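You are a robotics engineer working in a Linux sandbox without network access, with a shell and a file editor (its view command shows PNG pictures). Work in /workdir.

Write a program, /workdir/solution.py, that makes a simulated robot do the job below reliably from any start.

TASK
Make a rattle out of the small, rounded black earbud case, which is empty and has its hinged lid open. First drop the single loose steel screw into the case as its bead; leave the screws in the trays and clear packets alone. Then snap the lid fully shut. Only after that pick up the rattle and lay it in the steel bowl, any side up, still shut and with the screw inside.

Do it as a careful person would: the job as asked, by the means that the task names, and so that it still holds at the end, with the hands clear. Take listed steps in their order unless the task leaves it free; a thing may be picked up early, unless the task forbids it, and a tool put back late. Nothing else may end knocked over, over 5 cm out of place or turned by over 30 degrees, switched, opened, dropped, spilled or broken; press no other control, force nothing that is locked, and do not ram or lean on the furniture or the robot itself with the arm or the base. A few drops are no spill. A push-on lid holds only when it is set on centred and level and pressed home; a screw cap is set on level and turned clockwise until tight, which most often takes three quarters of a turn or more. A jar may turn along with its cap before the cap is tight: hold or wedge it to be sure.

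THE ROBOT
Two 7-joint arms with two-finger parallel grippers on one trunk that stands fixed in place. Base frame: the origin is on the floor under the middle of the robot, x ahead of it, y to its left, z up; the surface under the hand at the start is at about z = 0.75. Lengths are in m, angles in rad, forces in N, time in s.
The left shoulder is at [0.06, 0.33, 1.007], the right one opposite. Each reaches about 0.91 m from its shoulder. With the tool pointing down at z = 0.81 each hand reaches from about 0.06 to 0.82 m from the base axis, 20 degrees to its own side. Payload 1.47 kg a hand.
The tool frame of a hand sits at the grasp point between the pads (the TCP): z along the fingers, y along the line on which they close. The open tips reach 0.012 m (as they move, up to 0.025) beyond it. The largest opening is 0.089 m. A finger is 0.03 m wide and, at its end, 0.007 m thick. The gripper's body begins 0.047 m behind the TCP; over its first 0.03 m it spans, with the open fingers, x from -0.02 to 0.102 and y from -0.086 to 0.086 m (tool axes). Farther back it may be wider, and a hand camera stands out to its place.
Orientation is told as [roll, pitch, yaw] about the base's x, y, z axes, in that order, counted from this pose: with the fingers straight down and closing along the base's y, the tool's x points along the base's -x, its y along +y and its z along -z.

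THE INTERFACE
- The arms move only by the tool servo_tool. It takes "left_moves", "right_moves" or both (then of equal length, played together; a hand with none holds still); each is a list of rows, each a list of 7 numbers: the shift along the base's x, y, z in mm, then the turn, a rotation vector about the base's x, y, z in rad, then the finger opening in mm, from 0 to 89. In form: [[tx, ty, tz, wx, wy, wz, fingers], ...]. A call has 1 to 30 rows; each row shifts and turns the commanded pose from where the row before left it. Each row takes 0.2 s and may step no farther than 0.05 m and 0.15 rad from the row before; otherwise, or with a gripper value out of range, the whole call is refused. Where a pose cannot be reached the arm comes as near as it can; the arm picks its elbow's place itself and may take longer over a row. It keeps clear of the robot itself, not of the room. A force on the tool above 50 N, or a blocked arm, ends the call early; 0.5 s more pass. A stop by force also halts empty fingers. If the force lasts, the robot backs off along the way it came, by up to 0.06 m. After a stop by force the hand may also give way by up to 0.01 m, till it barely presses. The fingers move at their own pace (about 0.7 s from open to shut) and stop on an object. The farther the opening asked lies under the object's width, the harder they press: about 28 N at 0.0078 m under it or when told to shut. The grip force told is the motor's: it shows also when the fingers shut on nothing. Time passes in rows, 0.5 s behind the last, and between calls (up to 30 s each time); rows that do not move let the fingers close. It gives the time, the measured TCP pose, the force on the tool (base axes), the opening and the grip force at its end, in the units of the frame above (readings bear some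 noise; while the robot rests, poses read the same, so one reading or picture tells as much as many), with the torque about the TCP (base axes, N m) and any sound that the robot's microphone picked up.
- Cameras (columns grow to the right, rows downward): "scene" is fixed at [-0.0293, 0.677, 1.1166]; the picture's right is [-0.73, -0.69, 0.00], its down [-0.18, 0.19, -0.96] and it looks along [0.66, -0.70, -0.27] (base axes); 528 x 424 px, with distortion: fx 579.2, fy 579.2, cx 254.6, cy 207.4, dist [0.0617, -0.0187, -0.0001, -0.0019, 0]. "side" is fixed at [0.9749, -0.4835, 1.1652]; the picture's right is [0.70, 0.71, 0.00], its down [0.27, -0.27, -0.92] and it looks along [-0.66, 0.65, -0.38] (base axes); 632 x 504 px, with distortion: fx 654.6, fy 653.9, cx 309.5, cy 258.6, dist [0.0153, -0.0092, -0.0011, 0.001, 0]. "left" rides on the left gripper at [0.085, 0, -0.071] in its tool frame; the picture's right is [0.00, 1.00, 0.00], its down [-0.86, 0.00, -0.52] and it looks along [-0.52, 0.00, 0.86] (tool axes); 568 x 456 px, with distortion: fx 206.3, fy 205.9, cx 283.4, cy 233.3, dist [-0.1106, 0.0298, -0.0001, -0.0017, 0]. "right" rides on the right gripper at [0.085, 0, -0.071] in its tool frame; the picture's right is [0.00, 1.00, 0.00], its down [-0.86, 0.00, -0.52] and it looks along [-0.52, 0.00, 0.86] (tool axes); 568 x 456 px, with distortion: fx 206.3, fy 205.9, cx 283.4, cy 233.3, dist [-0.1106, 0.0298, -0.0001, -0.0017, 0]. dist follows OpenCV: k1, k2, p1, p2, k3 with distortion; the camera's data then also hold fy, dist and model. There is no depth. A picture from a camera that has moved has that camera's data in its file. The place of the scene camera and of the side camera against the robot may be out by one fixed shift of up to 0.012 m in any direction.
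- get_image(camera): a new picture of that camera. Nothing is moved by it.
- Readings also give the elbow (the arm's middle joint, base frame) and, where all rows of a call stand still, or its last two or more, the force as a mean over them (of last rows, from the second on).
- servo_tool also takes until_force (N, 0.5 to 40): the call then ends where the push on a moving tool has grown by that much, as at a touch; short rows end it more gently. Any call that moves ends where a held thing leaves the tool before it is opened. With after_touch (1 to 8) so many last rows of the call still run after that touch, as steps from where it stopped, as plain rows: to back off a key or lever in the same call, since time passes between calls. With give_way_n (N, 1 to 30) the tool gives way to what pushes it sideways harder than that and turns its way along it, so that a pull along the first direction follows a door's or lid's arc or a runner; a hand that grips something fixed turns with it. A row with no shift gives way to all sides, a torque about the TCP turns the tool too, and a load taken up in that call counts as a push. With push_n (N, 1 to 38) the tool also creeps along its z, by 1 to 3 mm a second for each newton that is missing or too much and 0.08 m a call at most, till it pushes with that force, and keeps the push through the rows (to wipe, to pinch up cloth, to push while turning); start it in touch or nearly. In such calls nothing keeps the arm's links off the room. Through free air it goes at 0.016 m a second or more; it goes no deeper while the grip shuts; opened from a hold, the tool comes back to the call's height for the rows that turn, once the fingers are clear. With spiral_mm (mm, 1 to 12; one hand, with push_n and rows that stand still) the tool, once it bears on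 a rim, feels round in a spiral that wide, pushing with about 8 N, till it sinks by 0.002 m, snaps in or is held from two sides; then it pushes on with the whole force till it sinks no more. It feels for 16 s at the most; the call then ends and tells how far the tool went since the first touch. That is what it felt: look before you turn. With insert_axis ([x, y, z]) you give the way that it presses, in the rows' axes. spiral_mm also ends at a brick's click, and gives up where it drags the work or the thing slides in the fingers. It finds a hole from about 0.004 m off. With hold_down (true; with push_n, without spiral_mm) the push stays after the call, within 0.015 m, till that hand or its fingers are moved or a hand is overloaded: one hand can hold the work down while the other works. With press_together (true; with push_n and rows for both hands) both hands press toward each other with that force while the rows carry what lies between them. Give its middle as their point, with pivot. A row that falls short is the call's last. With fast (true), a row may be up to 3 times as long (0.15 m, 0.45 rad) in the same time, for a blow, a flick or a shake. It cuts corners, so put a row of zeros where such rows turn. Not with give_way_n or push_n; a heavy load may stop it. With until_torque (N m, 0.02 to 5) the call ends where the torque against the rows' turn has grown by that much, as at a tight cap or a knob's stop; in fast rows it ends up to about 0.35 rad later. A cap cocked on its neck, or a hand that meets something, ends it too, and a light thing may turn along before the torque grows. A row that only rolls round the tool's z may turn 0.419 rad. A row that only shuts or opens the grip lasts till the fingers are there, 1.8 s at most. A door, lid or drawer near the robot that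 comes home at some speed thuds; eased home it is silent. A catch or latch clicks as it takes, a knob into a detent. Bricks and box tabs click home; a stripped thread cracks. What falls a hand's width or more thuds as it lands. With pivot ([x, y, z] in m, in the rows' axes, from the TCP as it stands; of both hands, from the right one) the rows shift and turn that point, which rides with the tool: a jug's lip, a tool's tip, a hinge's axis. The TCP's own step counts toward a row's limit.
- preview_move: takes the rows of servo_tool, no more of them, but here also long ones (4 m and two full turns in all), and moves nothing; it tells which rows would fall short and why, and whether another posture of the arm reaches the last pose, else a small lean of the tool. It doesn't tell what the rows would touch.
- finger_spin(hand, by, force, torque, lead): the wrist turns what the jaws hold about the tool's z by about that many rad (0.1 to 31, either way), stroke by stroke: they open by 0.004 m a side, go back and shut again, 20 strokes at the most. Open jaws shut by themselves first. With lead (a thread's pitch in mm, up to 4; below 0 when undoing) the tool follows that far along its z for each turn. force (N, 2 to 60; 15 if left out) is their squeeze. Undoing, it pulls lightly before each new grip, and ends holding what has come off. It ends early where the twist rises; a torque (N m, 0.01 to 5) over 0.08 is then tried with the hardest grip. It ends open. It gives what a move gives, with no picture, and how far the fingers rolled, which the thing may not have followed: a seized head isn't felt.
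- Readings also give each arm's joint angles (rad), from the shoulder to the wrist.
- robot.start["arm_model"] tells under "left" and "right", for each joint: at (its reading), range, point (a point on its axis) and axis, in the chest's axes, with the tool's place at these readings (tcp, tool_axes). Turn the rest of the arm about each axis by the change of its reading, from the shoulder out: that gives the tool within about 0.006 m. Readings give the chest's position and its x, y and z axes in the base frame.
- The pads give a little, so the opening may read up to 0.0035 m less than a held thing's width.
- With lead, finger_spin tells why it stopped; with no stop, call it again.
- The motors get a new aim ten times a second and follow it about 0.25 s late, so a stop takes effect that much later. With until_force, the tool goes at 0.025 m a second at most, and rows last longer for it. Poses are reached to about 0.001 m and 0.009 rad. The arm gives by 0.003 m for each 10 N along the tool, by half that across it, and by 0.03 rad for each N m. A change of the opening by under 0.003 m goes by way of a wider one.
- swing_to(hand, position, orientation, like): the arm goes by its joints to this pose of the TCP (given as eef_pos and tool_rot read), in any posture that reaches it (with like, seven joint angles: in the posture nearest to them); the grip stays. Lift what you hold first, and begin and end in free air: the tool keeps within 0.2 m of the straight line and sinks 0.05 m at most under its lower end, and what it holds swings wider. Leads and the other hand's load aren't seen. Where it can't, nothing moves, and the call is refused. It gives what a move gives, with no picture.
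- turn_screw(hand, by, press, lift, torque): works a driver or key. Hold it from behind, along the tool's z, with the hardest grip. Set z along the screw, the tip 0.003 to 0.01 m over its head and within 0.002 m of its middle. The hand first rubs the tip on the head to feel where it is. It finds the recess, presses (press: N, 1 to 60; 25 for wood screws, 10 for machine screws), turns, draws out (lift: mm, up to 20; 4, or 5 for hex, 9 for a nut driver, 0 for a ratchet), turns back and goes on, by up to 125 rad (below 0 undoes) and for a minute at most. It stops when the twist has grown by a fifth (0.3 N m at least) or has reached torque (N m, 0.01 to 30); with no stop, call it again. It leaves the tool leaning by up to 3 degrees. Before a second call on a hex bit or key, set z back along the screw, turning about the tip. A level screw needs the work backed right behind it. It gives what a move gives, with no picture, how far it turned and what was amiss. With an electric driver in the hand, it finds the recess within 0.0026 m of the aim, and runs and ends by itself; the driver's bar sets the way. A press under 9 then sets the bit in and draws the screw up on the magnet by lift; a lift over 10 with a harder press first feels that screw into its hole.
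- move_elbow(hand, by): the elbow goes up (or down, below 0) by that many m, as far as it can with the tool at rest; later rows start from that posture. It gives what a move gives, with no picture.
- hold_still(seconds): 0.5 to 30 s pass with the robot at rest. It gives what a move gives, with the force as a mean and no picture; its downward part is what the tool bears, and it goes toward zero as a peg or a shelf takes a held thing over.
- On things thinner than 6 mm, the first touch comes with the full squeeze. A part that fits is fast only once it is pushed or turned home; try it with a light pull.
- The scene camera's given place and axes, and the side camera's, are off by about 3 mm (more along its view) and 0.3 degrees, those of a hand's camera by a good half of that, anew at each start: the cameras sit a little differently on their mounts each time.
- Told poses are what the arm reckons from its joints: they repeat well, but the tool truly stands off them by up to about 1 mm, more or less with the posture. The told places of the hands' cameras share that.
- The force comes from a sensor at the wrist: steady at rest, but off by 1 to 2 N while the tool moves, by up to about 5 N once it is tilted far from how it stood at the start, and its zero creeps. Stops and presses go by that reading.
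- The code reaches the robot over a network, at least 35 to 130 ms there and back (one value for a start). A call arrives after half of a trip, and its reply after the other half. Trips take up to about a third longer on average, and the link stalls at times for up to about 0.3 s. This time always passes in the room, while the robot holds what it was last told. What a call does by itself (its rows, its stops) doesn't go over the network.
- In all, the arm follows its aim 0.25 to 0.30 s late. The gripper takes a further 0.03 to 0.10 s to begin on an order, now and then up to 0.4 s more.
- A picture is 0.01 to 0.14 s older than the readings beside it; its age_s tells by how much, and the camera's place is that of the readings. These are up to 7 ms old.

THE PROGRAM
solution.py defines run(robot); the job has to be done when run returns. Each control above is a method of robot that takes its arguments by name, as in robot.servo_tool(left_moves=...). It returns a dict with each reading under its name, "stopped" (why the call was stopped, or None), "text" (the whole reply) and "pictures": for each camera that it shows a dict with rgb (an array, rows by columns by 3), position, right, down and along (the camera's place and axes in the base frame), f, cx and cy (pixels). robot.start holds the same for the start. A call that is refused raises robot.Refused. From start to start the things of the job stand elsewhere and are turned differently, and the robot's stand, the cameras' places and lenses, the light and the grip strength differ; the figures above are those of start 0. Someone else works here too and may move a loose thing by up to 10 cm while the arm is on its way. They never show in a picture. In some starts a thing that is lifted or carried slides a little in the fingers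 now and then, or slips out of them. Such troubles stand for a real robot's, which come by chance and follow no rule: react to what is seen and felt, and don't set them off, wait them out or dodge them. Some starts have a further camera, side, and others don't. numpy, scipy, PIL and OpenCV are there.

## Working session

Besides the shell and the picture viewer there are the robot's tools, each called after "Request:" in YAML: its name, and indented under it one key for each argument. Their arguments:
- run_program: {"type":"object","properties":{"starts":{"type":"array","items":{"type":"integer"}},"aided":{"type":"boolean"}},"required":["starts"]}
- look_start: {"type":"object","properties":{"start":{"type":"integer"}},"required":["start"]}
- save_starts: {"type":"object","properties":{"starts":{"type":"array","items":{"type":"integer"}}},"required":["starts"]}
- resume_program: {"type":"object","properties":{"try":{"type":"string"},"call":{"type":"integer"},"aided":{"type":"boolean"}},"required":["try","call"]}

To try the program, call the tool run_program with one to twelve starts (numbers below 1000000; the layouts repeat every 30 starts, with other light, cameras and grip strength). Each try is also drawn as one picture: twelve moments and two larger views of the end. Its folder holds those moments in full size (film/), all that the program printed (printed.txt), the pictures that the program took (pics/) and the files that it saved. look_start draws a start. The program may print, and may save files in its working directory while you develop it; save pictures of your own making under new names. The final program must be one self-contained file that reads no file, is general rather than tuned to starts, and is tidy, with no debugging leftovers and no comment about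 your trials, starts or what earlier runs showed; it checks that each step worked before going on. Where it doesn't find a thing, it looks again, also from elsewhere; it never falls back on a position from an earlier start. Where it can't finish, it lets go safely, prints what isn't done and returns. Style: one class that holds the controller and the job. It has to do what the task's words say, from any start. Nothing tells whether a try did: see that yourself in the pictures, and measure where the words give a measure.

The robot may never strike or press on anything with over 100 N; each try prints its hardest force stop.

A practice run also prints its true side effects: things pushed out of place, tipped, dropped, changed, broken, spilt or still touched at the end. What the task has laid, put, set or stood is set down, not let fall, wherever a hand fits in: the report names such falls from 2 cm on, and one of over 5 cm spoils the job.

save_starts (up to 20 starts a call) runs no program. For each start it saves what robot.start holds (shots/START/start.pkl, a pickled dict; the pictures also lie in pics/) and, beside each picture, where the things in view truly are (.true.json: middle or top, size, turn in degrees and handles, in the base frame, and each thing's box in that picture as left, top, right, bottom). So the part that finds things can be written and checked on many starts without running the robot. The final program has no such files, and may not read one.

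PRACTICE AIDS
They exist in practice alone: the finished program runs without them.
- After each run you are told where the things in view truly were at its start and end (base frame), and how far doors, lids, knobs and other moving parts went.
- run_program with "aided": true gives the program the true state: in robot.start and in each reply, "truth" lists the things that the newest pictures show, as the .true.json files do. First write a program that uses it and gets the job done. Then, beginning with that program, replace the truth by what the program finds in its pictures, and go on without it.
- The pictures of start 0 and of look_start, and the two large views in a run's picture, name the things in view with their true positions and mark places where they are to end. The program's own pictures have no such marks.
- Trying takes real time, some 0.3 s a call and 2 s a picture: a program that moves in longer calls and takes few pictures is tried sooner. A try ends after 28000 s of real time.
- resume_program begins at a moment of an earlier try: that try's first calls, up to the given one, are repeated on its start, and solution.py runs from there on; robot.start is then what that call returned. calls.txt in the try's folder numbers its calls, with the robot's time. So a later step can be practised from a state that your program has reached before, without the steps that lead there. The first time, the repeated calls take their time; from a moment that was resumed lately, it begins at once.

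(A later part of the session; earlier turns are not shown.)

Request:
run_program:
  starts: [5020,5051,5082,5113,5144,5175,5206,5237,5268,5299]

```text
start 5020: the program ran to its end; ended at 122 s after 70 calls; force stops 0; side effects: none; picture: runs/038_start5020/film.png
truly, at the start (base frame, m): screw middle [0.46, -0.059, 0.752], turned -151.0 degrees; earbud case middle [0.499, -0.166, 0.76], turned -42.0 degrees; earbud case lid middle [0.52, -0.144, 0.789], turned to 100.0 degrees (shut 0.0, open 100.0); steel bowl middle [0.482, 0.086, 0.773], turned 100.0 degrees; jute sacking middle [0.624, -0.394, 0.76], its own corners [[0.422, -0.165, 0.753], [0.519, -0.696, 0.752], [0.849, -0.636, 0.754], [0.746, -0.126, 0.754]], 70% lying open; blanking plate middle [0.554, -0.026, 0.768], turned 180.0 degrees; black phone middle [0.599, -0.199, 0.759], turned -71.0 degrees; blanking plate middle [0.618, -0.015, 0.782], turned -97.0 degrees; blanking plate middle [0.603, -0.023, 0.766], turned 37.0 degrees; blanking plate middle [0.606, -0.05, 0.765], turned -180.0 degrees; green bottle cap middle [0.591, -0.088, 0.762], turned -90.0 degrees; blanking plate middle [0.642, -0.011, 0.764], turned -96.0 degrees; fennel sachet middle [0.605, -0.089, 0.754], its own corners [[0.564, -0.054, 0.754], [0.564, -0.124, 0.754], [0.645, -0.124, 0.754], [0.645, -0.054, 0.754]], 100% lying open; blanking plate middle [0.676, -0.039, 0.774], turned 152.0 degrees; small oil bottle middle [0.703, -0.153, 0.765], turned 111.0 degrees; socket insert middle [0.671, -0.028, 0.76], turned 7.0 degrees
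truly, at the end (base frame, m): screw middle [0.482, 0.073, 0.765], turned 175.0 degrees; earbud case middle [0.482, 0.087, 0.764], turned 75.0 degrees; earbud case lid middle [0.483, 0.087, 0.778], turned to -0.0 degrees (shut 0.0, open 100.0); steel bowl middle [0.482, 0.086, 0.773], turned 100.0 degrees; green card scrap middle [0.61, 0.484, 0.753], its own corners [[0.581, 0.5, 0.753], [0.616, 0.452, 0.753], [0.639, 0.468, 0.752], [0.604, 0.516, 0.754]], 100% lying open; jute sacking middle [0.624, -0.394, 0.76], its own corners [[0.421, -0.163, 0.753], [0.519, -0.696, 0.752], [0.849, -0.636, 0.754], [0.746, -0.126, 0.754]], 70% lying open; clear wrapper middle [0.634, 0.375, 0.754], its own corners [[0.663, 0.318, 0.752], [0.68, 0.417, 0.752], [0.61, 0.433, 0.755], [0.585, 0.337, 0.752]], 98% lying open; black phone middle [0.6, -0.199, 0.759], turned -71.0 degrees; clear wrapper middle [0.698, 0.561, 0.755], its own corners [[0.652, 0.536, 0.752], [0.726, 0.518, 0.764], [0.745, 0.582, 0.752], [0.667, 0.605, 0.754]], 95% lying open
truly, parts that move: earbud case lid turns from 0 (shut) to 100 (open) degrees: 100 at the start, -0 to 100 on the way, -0 at the end; piano switch rocker turns from 0 (shut) to 10 (open) degrees: 0 at the start, 0 to 0 on the way, 0 at the end
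The rattle lies shut in the bowl.

start 5051: the program ran to its end; ended at 139 s after 74 calls; force stops 0; side effects: none; picture: runs/038_start5051/film.png
truly, at the start (base frame, m): screw middle [0.405, 0.152, 0.752], turned 158.0 degrees; earbud case middle [0.549, -0.117, 0.76], turned -42.0 degrees; earbud case lid middle [0.57, -0.094, 0.789], turned to 100.0 degrees (shut 0.0, open 100.0); steel bowl middle [0.506, 0.234, 0.773], turned -17.0 degrees; blanking plate middle [0.604, 0.024, 0.768], turned 180.0 degrees; blanking plate middle [0.668, 0.035, 0.782], turned -97.0 degrees; blanking plate middle [0.653, 0.027, 0.766], turned 37.0 degrees; blanking plate middle [0.692, 0.039, 0.764], turned -97.0 degrees; blanking plate middle [0.656, 0.0, 0.765], turned -180.0 degrees; piano switch rocker middle [0.779, 0.223, 0.771], turned to 0.0 degrees (shut 0.0, open 10.0); green bottle cap middle [0.641, -0.038, 0.762], turned -90.0 degrees; clear switch sleeve middle [0.774, 0.242, 0.761], its own corners [[0.81, 0.191, 0.762], [0.778, 0.306, 0.759], [0.739, 0.296, 0.759], [0.769, 0.179, 0.762]], 83% lying open; wrapped piano switch middle [0.779, 0.223, 0.761], turned 105.0 degrees; wrapped screw packet middle [0.766, 0.274, 0.757], its own corners [[0.784, 0.258, 0.757], [0.775, 0.296, 0.756], [0.747, 0.289, 0.757], [0.757, 0.251, 0.757]], 100% lying open; blanking plate middle [0.726, 0.011, 0.774], turned 152.0 degrees; socket insert middle [0.721, 0.022, 0.76], turned 7.0 degrees
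truly, at the end (base frame, m): screw middle [0.504, 0.23, 0.765], turned 165.0 degrees; earbud case middle [0.506, 0.235, 0.764], turned 71.0 degrees; earbud case lid middle [0.507, 0.234, 0.778], turned to -0.0 degrees (shut 0.0, open 100.0); steel bowl middle [0.506, 0.234, 0.773], turned -17.0 degrees; jute sacking middle [0.673, -0.344, 0.76], its own corners [[0.471, -0.112, 0.753], [0.569, -0.646, 0.752], [0.899, -0.586, 0.754], [0.796, -0.077, 0.754]], 70% lying open
truly, parts that move: earbud case lid turns from 0 (shut) to 100 (open) degrees: 100 at the start, -0 to 100 on the way, -0 at the end; piano switch rocker turns from 0 (shut) to 10 (open) degrees: 0 at the start, 0 to 0 on the way, 0 at the end
The rattle lies shut in the bowl.

start 5082: the program ran to its end; ended at 133 s after 74 calls; force stops 0; side effects: none; picture: runs/038_start5082/film.png
truly, at the start (base frame, m): screw middle [0.386, 0.097, 0.752], turned -168.0 degrees; earbud case middle [0.549, -0.117, 0.76], turned -42.0 degrees; earbud case lid middle [0.57, -0.094, 0.789], turned to 100.0 degrees (shut 0.0, open 100.0); steel bowl middle [0.489, 0.241, 0.773], turned 16.0 degrees; blanking plate middle [0.604, 0.024, 0.768], turned 180.0 degrees; blanking plate middle [0.668, 0.035, 0.782], turned -97.0 degrees; blanking plate middle [0.653, 0.027, 0.766], turned 37.0 degrees; blanking plate middle [0.656, 0.0, 0.765], turned -180.0 degrees; green bottle cap middle [0.641, -0.038, 0.762], turned -90.0 degrees; blanking plate middle [0.692, 0.039, 0.764], turned -97.0 degrees; black phone middle [0.649, -0.149, 0.759], turned -71.0 degrees; fennel sachet middle [0.655, -0.039, 0.754], its own corners [[0.614, -0.004, 0.754], [0.614, -0.074, 0.754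], [0.695, -0.074, 0.754], [0.695, -0.004, 0.754]], 100% lying open; blanking plate middle [0.726, 0.011, 0.774], turned 152.0 degrees; socket insert middle [0.721, 0.022, 0.76], turned 7.0 degrees; jute sacking middle [0.674, -0.344, 0.76], its own corners [[0.472, -0.115, 0.753], [0.569, -0.646, 0.752], [0.899, -0.586, 0.754], [0.796, -0.077, 0.754]], 70% lying open; piano switch rocker middle [0.779, 0.223, 0.771], turned to 0.0 degrees (shut 0.0, open 10.0)
truly, at the end (base frame, m): screw middle [0.488, 0.224, 0.765], turned 180.0 degrees; earbud case middle [0.488, 0.236, 0.764], turned 74.0 degrees; earbud case lid middle [0.489, 0.235, 0.778], turned to -0.0 degrees (shut 0.0, open 100.0); steel bowl middle [0.489, 0.241, 0.773], turned 16.0 degrees; jute sacking middle [0.673, -0.344, 0.76], its own corners [[0.47, -0.113, 0.753], [0.569, -0.646, 0.752], [0.899, -0.586, 0.754], [0.796, -0.077, 0.754]], 70% lying open
truly, parts that move: earbud case lid turns from 0 (shut) to 100 (open) degrees: 100 at the start, -0 to 100 on the way, -0 at the end; piano switch rocker turns from 0 (shut) to 10 (open) degrees: 0 at the start, 0 to 0 on the way, 0 at the end
The rattle lies shut in the bowl.

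start 5113: the program ran to its end; ended at 116 s after 70 calls; force stops 0; side effects: none; picture: runs/038_start5113/film.png
truly, at the start (base frame, m): screw middle [0.331, -0.21, 0.752], turned 168.0 degrees; earbud case middle [0.499, -0.167, 0.76], turned -42.0 degrees; earbud case lid middle [0.52, -0.144, 0.789], turned to 100.0 degrees (shut 0.0, open 100.0); steel bowl middle [0.402, 0.052, 0.773], turned 106.0 degrees; black phone middle [0.599, -0.199, 0.759], turned -71.0 degrees; jute sacking middle [0.624, -0.394, 0.76], its own corners [[0.422, -0.165, 0.753], [0.518, -0.696, 0.752], [0.849, -0.636, 0.754], [0.746, -0.127, 0.754]], 70% lying open; blanking plate middle [0.554, -0.026, 0.768], turned 180.0 degrees; blanking plate middle [0.618, -0.015, 0.782], turned -97.0 degrees; blanking plate middle [0.603, -0.023, 0.766], turned 37.0 degrees; blanking plate middle [0.606, -0.05, 0.765], turned -180.0 degrees; green bottle cap middle [0.591, -0.088, 0.762], turned -90.0 degrees; blanking plate middle [0.642, -0.011, 0.764], turned -97.0 degrees; fennel sachet middle [0.605, -0.089, 0.754], its own corners [[0.564, -0.054, 0.754], [0.564, -0.124, 0.754], [0.645, -0.124, 0.754], [0.645, -0.054, 0.754]], 100% lying open; blanking plate middle [0.676, -0.039, 0.774], turned 152.0 degrees; small oil bottle middle [0.703, -0.154, 0.765], turned 111.0 degrees; socket insert middle [0.671, -0.028, 0.76], turned 7.0 degrees
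truly, at the end (base frame, m): screw middle [0.405, 0.043, 0.765], turned 163.0 degrees; earbud case middle [0.402, 0.053, 0.764], turned 96.0 degrees; earbud case lid middle [0.402, 0.053, 0.778], turned to -0.0 degrees (shut 0.0, open 100.0); steel bowl middle [0.402, 0.052, 0.773], turned 106.0 degrees; green card scrap middle [0.61, 0.484, 0.753], its own corners [[0.581, 0.5, 0.753], [0.616, 0.451, 0.753], [0.639, 0.468, 0.752], [0.604, 0.516, 0.754]], 100% lying open; jute sacking middle [0.623, -0.394, 0.76], its own corners [[0.42, -0.162, 0.753], [0.519, -0.696, 0.752], [0.849, -0.636, 0.754], [0.746, -0.127, 0.754]], 70% lying open; clear wrapper middle [0.634, 0.375, 0.754], its own corners [[0.663, 0.318, 0.752], [0.68, 0.417, 0.752], [0.61, 0.433, 0.755], [0.585, 0.336, 0.752]], 98% lying open; black phone middle [0.6, -0.2, 0.759], turned -70.0 degrees; clear wrapper middle [0.698, 0.561, 0.755], its own corners [[0.652, 0.536, 0.752], [0.726, 0.518, 0.764], [0.745, 0.582, 0.752], [0.667, 0.605, 0.754]], 95% lying open
truly, parts that move: earbud case lid turns from 0 (shut) to 100 (open) degrees: 100 at the start, -0 to 100 on the way, -0 at the end; piano switch rocker turns from 0 (shut) to 10 (open) degrees: 0 at the start, 0 to 0 on the way, 0 at the end
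The rattle lies shut in the bowl.

start 5144: the program ran to its end; ended at 134 s after 74 calls; force stops 0; side effects: none; picture: runs/038_start5144/film.png
truly, at the start (base frame, m): screw middle [0.37, -0.014, 0.752], turned -167.0 degrees; earbud case middle [0.499, -0.067, 0.76], turned -42.0 degrees; earbud case lid middle [0.52, -0.044, 0.789], turned to 100.0 degrees (shut 0.0, open 100.0); steel bowl middle [0.484, 0.393, 0.773], turned -145.0 degrees; black phone middle [0.599, -0.099, 0.759], turned -71.0 degrees; jute sacking middle [0.624, -0.294, 0.76], its own corners [[0.422, -0.065, 0.753], [0.519, -0.596, 0.752], [0.849, -0.536, 0.754], [0.746, -0.027, 0.754]], 70% lying open; green bottle cap middle [0.591, 0.012, 0.762], turned -90.0 degrees; fennel sachet middle [0.605, 0.011, 0.754], its own corners [[0.564, 0.046, 0.754], [0.564, -0.024, 0.754], [0.645, -0.024, 0.754], [0.645, 0.046, 0.754]], 100% lying open; blanking plate middle [0.554, 0.074, 0.768], turned 180.0 degrees; small oil bottle middle [0.703, -0.054, 0.765], turned 111.0 degrees; blanking plate middle [0.606, 0.05, 0.765], turned -180.0 degrees; blanking plate middle [0.618, 0.085, 0.782], turned -97.0 degrees; blanking plate middle [0.603, 0.077, 0.766], turned 37.0 degrees; oil bottle cap middle [0.724, -0.045, 0.766], turned 111.0 degrees; blanking plate middle [0.676, 0.061, 0.774], turned 152.0 degrees; blanking plate middle [0.642, 0.089, 0.764], turned -97.0 degrees
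truly, at the end (base frame, m): screw middle [0.484, 0.384, 0.765], turned 158.0 degrees; earbud case middle [0.483, 0.393, 0.764], turned 78.0 degrees; earbud case lid middle [0.484, 0.393, 0.778], turned to 0.0 degrees (shut 0.0, open 100.0); steel bowl middle [0.484, 0.393, 0.773], turned -145.0 degrees; clear wrapper middle [0.634, 0.475, 0.754], its own corners [[0.663, 0.418, 0.752], [0.68, 0.517, 0.752], [0.61, 0.533, 0.755], [0.585, 0.436, 0.752]], 98% lying open; jute sacking middle [0.624, -0.294, 0.76], its own corners [[0.421, -0.062, 0.753], [0.519, -0.596, 0.752], [0.849, -0.536, 0.754], [0.746, -0.027, 0.754]], 70% lying open; green card scrap middle [0.61, 0.584, 0.753], its own corners [[0.581, 0.6, 0.753], [0.616, 0.551, 0.753], [0.639, 0.568, 0.752], [0.604, 0.616, 0.754]], 100% lying open; wrapped screw packet middle [0.716, 0.324, 0.757], its own corners [[0.734, 0.308, 0.757], [0.725, 0.346, 0.756], [0.697, 0.339, 0.757], [0.707, 0.302, 0.757]], 100% lying open
truly, parts that move: earbud case lid turns from 0 (shut) to 100 (open) degrees: 100 at the start, -0 to 100 on the way, 0 at the end; piano switch rocker turns from 0 (shut) to 10 (open) degrees: 0 at the start, 0 to 0 on the way, 0 at the end
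The rattle lies shut in the bowl.

start 5175: the program ran to its end; ended at 137 s after 70 calls; force stops 0; side effects: none; picture: runs/038_start5175/film.png
truly, at the start (base frame, m): screw middle [0.381, 0.053, 0.752], turned 46.0 degrees; earbud case middle [0.549, -0.167, 0.76], turned -42.0 degrees; earbud case lid middle [0.57, -0.144, 0.789], turned to 100.0 degrees (shut 0.0, open 100.0); steel bowl middle [0.547, 0.154, 0.773], turned -38.0 degrees; blanking plate middle [0.604, -0.026, 0.768], turned 180.0 degrees; blanking plate middle [0.668, -0.015, 0.782], turned -97.0 degrees; blanking plate middle [0.653, -0.023, 0.766], turned 37.0 degrees; blanking plate middle [0.656, -0.05, 0.765], turned -180.0 degrees; green bottle cap middle [0.641, -0.088, 0.762], turned -90.0 degrees; blanking plate middle [0.692, -0.011, 0.764], turned -97.0 degrees; fennel sachet middle [0.655, -0.089, 0.754], its own corners [[0.614, -0.054, 0.754], [0.614, -0.124, 0.754], [0.695, -0.124, 0.754], [0.695, -0.054, 0.754]], 100% lying open; blanking plate middle [0.726, -0.039, 0.774], turned 152.0 degrees; socket insert middle [0.721, -0.028, 0.76], turned 7.0 degrees; jute sacking middle [0.674, -0.394, 0.76], its own corners [[0.472, -0.165, 0.753], [0.568, -0.696, 0.752], [0.899, -0.636, 0.754], [0.796, -0.127, 0.754]], 70% lying open; black phone middle [0.649, -0.199, 0.759], turned -71.0 degrees; piano switch rocker middle [0.779, 0.173, 0.771], turned to 0.0 degrees (shut 0.0, open 10.0)
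truly, at the end (base frame, m): screw middle [0.547, 0.146, 0.765], turned -34.0 degrees; earbud case middle [0.548, 0.155, 0.764], turned 72.0 degrees; earbud case lid middle [0.549, 0.154, 0.778], turned to -0.0 degrees (shut 0.0, open 100.0); steel bowl middle [0.547, 0.154, 0.773], turned -38.0 degrees; green card scrap middle [0.66, 0.484, 0.753], its own corners [[0.631, 0.5, 0.753], [0.666, 0.451, 0.753], [0.689, 0.468, 0.752], [0.654, 0.516, 0.754]], 100% lying open; jute sacking middle [0.673, -0.394, 0.76], its own corners [[0.471, -0.162, 0.753], [0.569, -0.696, 0.752], [0.899, -0.636, 0.754], [0.796, -0.127, 0.754]], 70% lying open; clear wrapper middle [0.684, 0.375, 0.754], its own corners [[0.713, 0.318, 0.752], [0.73, 0.417, 0.752], [0.66, 0.433, 0.755], [0.635, 0.336, 0.752]], 98% lying open; black phone middle [0.65, -0.199, 0.759], turned -71.0 degrees
truly, parts that move: earbud case lid turns from 0 (shut) to 100 (open) degrees: 100 at the start, -0 to 100 on the way, -0 at the end; piano switch rocker turns from 0 (shut) to 10 (open) degrees: 0 at the start, 0 to 0 on the way, 0 at the end
The rattle lies shut in the bowl.

start 5206: the program ran to its end; ended at 142 s after 74 calls; force stops 0; side effects: none; picture: runs/038_start5206/film.png
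truly, at the start (base frame, m): screw middle [0.614, -0.022, 0.752], turned -7.0 degrees; earbud case middle [0.599, -0.117, 0.76], turned -42.0 degrees; earbud case lid middle [0.62, -0.094, 0.789], turned to 100.0 degrees (shut 0.0, open 100.0); steel bowl middle [0.621, 0.185, 0.773], turned -72.0 degrees; blanking plate middle [0.654, 0.024, 0.768], turned 180.0 degrees; blanking plate middle [0.718, 0.035, 0.782], turned -97.0 degrees; blanking plate middle [0.703, 0.027, 0.766], turned 37.0 degrees; blanking plate middle [0.706, 0.0, 0.765], turned -180.0 degrees; green bottle cap middle [0.691, -0.038, 0.762], turned -90.0 degrees; blanking plate middle [0.742, 0.039, 0.764], turned -97.0 degrees; fennel sachet middle [0.705, -0.039, 0.754], its own corners [[0.664, -0.004, 0.754], [0.664, -0.074, 0.754], [0.745, -0.074, 0.754], [0.745, -0.004, 0.754]], 100% lying open
truly, at the end (base frame, m): screw middle [0.615, 0.178, 0.765], turned -32.0 degrees; earbud case middle [0.621, 0.185, 0.764], turned 60.0 degrees; earbud case lid middle [0.622, 0.184, 0.778], turned to -0.0 degrees (shut 0.0, open 100.0); steel bowl middle [0.621, 0.185, 0.773], turned -72.0 degrees; jute sacking middle [0.723, -0.344, 0.76], its own corners [[0.52, -0.112, 0.753], [0.619, -0.646, 0.752], [0.949, -0.586, 0.754], [0.846, -0.077, 0.754]], 70% lying open
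truly, parts that move: earbud case lid turns from 0 (shut) to 100 (open) degrees: 100 at the start, -0 to 100 on the way, -0 at the end; piano switch rocker turns from 0 (shut) to 10 (open) degrees: 0 at the start, 0 to 0 on the way, 0 at the end
The rattle lies shut in the bowl.

start 5237: the program ran to its end; ended at 145 s after 74 calls; force stops 0; side effects: none; picture: runs/038_start5237/film.png
truly, at the start (base frame, m): screw middle [0.383, 0.22, 0.752], turned 52.0 degrees; earbud case middle [0.549, -0.067, 0.76], turned -42.0 degrees; earbud case lid middle [0.57, -0.044, 0.789], turned to 100.0 degrees (shut 0.0, open 100.0); steel bowl middle [0.472, 0.304, 0.773], turned 95.0 degrees; blanking plate middle [0.668, 0.085, 0.782], turned -97.0 degrees; blanking plate middle [0.604, 0.074, 0.768], turned 180.0 degrees; blanking plate middle [0.653, 0.077, 0.766], turned 37.0 degrees; piano switch rocker middle [0.779, 0.273, 0.771], turned to 0.0 degrees (shut 0.0, open 10.0); blanking plate middle [0.692, 0.089, 0.764], turned -97.0 degrees; wrapped piano switch middle [0.779, 0.273, 0.761], turned 105.0 degrees; clear switch sleeve middle [0.774, 0.292, 0.761], its own corners [[0.81, 0.241, 0.762], [0.778, 0.356, 0.759], [0.739, 0.346, 0.759], [0.769, 0.229, 0.762]], 83% lying open; packed screw middle [0.762, 0.324, 0.755], turned -76.0 degrees; blanking plate middle [0.656, 0.05, 0.765], turned -180.0 degrees; wrapped screw packet middle [0.766, 0.324, 0.757], its own corners [[0.784, 0.308, 0.757], [0.775, 0.346, 0.756], [0.747, 0.339, 0.757], [0.757, 0.301, 0.757]], 100% lying open; blanking plate middle [0.726, 0.061, 0.774], turned 152.0 degrees; socket insert middle [0.721, 0.072, 0.76], turned 7.0 degrees
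truly, at the end (base frame, m): screw middle [0.473, 0.292, 0.765], turned 11.0 degrees; earbud case middle [0.474, 0.304, 0.764], turned 88.0 degrees; earbud case lid middle [0.474, 0.304, 0.778], turned to -0.0 degrees (shut 0.0, open 100.0); steel bowl middle [0.472, 0.304, 0.773], turned 95.0 degrees; jute sacking middle [0.674, -0.294, 0.76], its own corners [[0.471, -0.063, 0.753], [0.569, -0.596, 0.752], [0.899, -0.536, 0.754], [0.796, -0.027, 0.754]], 70% lying open
truly, parts that move: earbud case lid turns from 0 (shut) to 100 (open) degrees: 100 at the start, -0 to 100 on the way, -0 at the end; piano switch rocker turns from 0 (shut) to 10 (open) degrees: 0 at the start, 0 to 0 on the way, 0 at the end
The rattle lies shut in the bowl.

start 5268: the program ran to its end; ended at 140 s after 78 calls; force stops 0; side effects: none; picture: runs/038_start5268/film.png
truly, at the start (base frame, m): screw middle [0.41, -0.134, 0.752], turned 30.0 degrees; earbud case middle [0.549, -0.116, 0.76], turned -42.0 degrees; earbud case lid middle [0.57, -0.094, 0.789], turned to 100.0 degrees (shut 0.0, open 100.0); steel bowl middle [0.553, 0.237, 0.773], turned -158.0 degrees; jute sacking middle [0.674, -0.344, 0.76], its own corners [[0.472, -0.115, 0.753], [0.569, -0.646, 0.752], [0.899, -0.586, 0.754], [0.796, -0.076, 0.754]], 70% lying open; blanking plate middle [0.604, 0.024, 0.768], turned 180.0 degrees; black phone middle [0.649, -0.149, 0.759], turned -71.0 degrees; blanking plate middle [0.668, 0.035, 0.782], turned -97.0 degrees; blanking plate middle [0.653, 0.027, 0.766], turned 37.0 degrees; blanking plate middle [0.656, 0.0, 0.765], turned -180.0 degrees; green bottle cap middle [0.641, -0.038, 0.762], turned -90.0 degrees; blanking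 plate middle [0.692, 0.039, 0.764], turned -96.0 degrees; fennel sachet middle [0.655, -0.039, 0.754], its own corners [[0.614, -0.004, 0.754], [0.614, -0.074, 0.754], [0.695, -0.074, 0.754], [0.695, -0.004, 0.754]], 100% lying open; blanking plate middle [0.726, 0.011, 0.774], turned 152.0 degrees; small oil bottle middle [0.753, -0.103, 0.765], turned 111.0 degrees; socket insert middle [0.721, 0.022, 0.76], turned 7.0 degrees
truly, at the end (base frame, m): screw middle [0.464, 0.255, 0.765], turned -164.0 degrees; earbud case middle [0.46, 0.264, 0.764], turned 90.0 degrees; earbud case lid middle [0.461, 0.264, 0.778], turned to -0.0 degrees (shut 0.0, open 100.0); steel bowl middle [0.459, 0.264, 0.773], turned -154.0 degrees; jute sacking middle [0.674, -0.344, 0.76], its own corners [[0.471, -0.113, 0.753], [0.569, -0.646, 0.752], [0.899, -0.586, 0.754], [0.796, -0.076, 0.754]], 70% lying open; green card scrap middle [0.66, 0.534, 0.753], its own corners [[0.631, 0.55, 0.753], [0.666, 0.502, 0.753], [0.689, 0.518, 0.752], [0.654, 0.566, 0.754]], 100% lying open
truly, parts that move: earbud case lid turns from 0 (shut) to 100 (open) degrees: 100 at the start, -0 to 100 on the way, -0 at the end; piano switch rocker turns from 0 (shut) to 10 (open) degrees: 0 at the start, 0 to 0 on the way, 0 at the end
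The rattle lies shut in the bowl.

start 5299: the program ran to its end; ended at 137 s after 74 calls; force stops 0; side effects: none; picture: runs/038_start5299/film.png
truly, at the start (base frame, m): screw middle [0.416, 0.08, 0.752], turned -42.0 degrees; earbud case middle [0.549, -0.067, 0.76], turned -42.0 degrees; earbud case lid middle [0.57, -0.044, 0.789], turned to 100.0 degrees (shut 0.0, open 100.0); steel bowl middle [0.479, 0.245, 0.773], turned 158.0 degrees; black phone middle [0.649, -0.099, 0.759], turned -71.0 degrees; jute sacking middle [0.674, -0.294, 0.76], its own corners [[0.472, -0.065, 0.753], [0.569, -0.596, 0.752], [0.899, -0.536, 0.754], [0.796, -0.027, 0.754]], 70% lying open; blanking plate middle [0.604, 0.074, 0.768], turned 180.0 degrees; blanking plate middle [0.668, 0.085, 0.782], turned -97.0 degrees; blanking plate middle [0.653, 0.077, 0.766], turned 37.0 degrees; green bottle cap middle [0.641, 0.012, 0.762], turned -90.0 degrees; blanking plate middle [0.656, 0.05, 0.765], turned -180.0 degrees; small oil bottle middle [0.753, -0.054, 0.765], turned 111.0 degrees; fennel sachet middle [0.655, 0.011, 0.754], its own corners [[0.614, 0.046, 0.754], [0.614, -0.024, 0.754], [0.695, -0.024, 0.754], [0.695, 0.046, 0.754]], 100% lying open; blanking plate middle [0.692, 0.089, 0.764], turned -97.0 degrees; oil bottle cap middle [0.774, -0.045, 0.766], turned 111.0 degrees; blanking plate middle [0.726, 0.061, 0.774], turned 152.0 degrees
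truly, at the end (base frame, m): screw middle [0.48, 0.232, 0.765], turned 38.0 degrees; earbud case middle [0.477, 0.244, 0.764], turned 96.0 degrees; earbud case lid middle [0.478, 0.244, 0.778], turned to -0.0 degrees (shut 0.0, open 100.0); steel bowl middle [0.479, 0.245, 0.773], turned 158.0 degrees; clear wrapper middle [0.684, 0.475, 0.754], its own corners [[0.713, 0.418, 0.752], [0.73, 0.517, 0.752], [0.66, 0.533, 0.755], [0.635, 0.436, 0.752]], 98% lying open; jute sacking middle [0.674, -0.294, 0.76], its own corners [[0.471, -0.063, 0.753], [0.569, -0.596, 0.752], [0.899, -0.536, 0.754], [0.796, -0.027, 0.754]], 70% lying open
truly, parts that move: earbud case lid turns from 0 (shut) to 100 (open) degrees: 100 at the start, -0 to 100 on the way, -0 at the end; piano switch rocker turns from 0 (shut) to 10 (open) degrees: 0 at the start, 0 to 0 on the way, 0 at the end
The rattle lies shut in the bowl.
```

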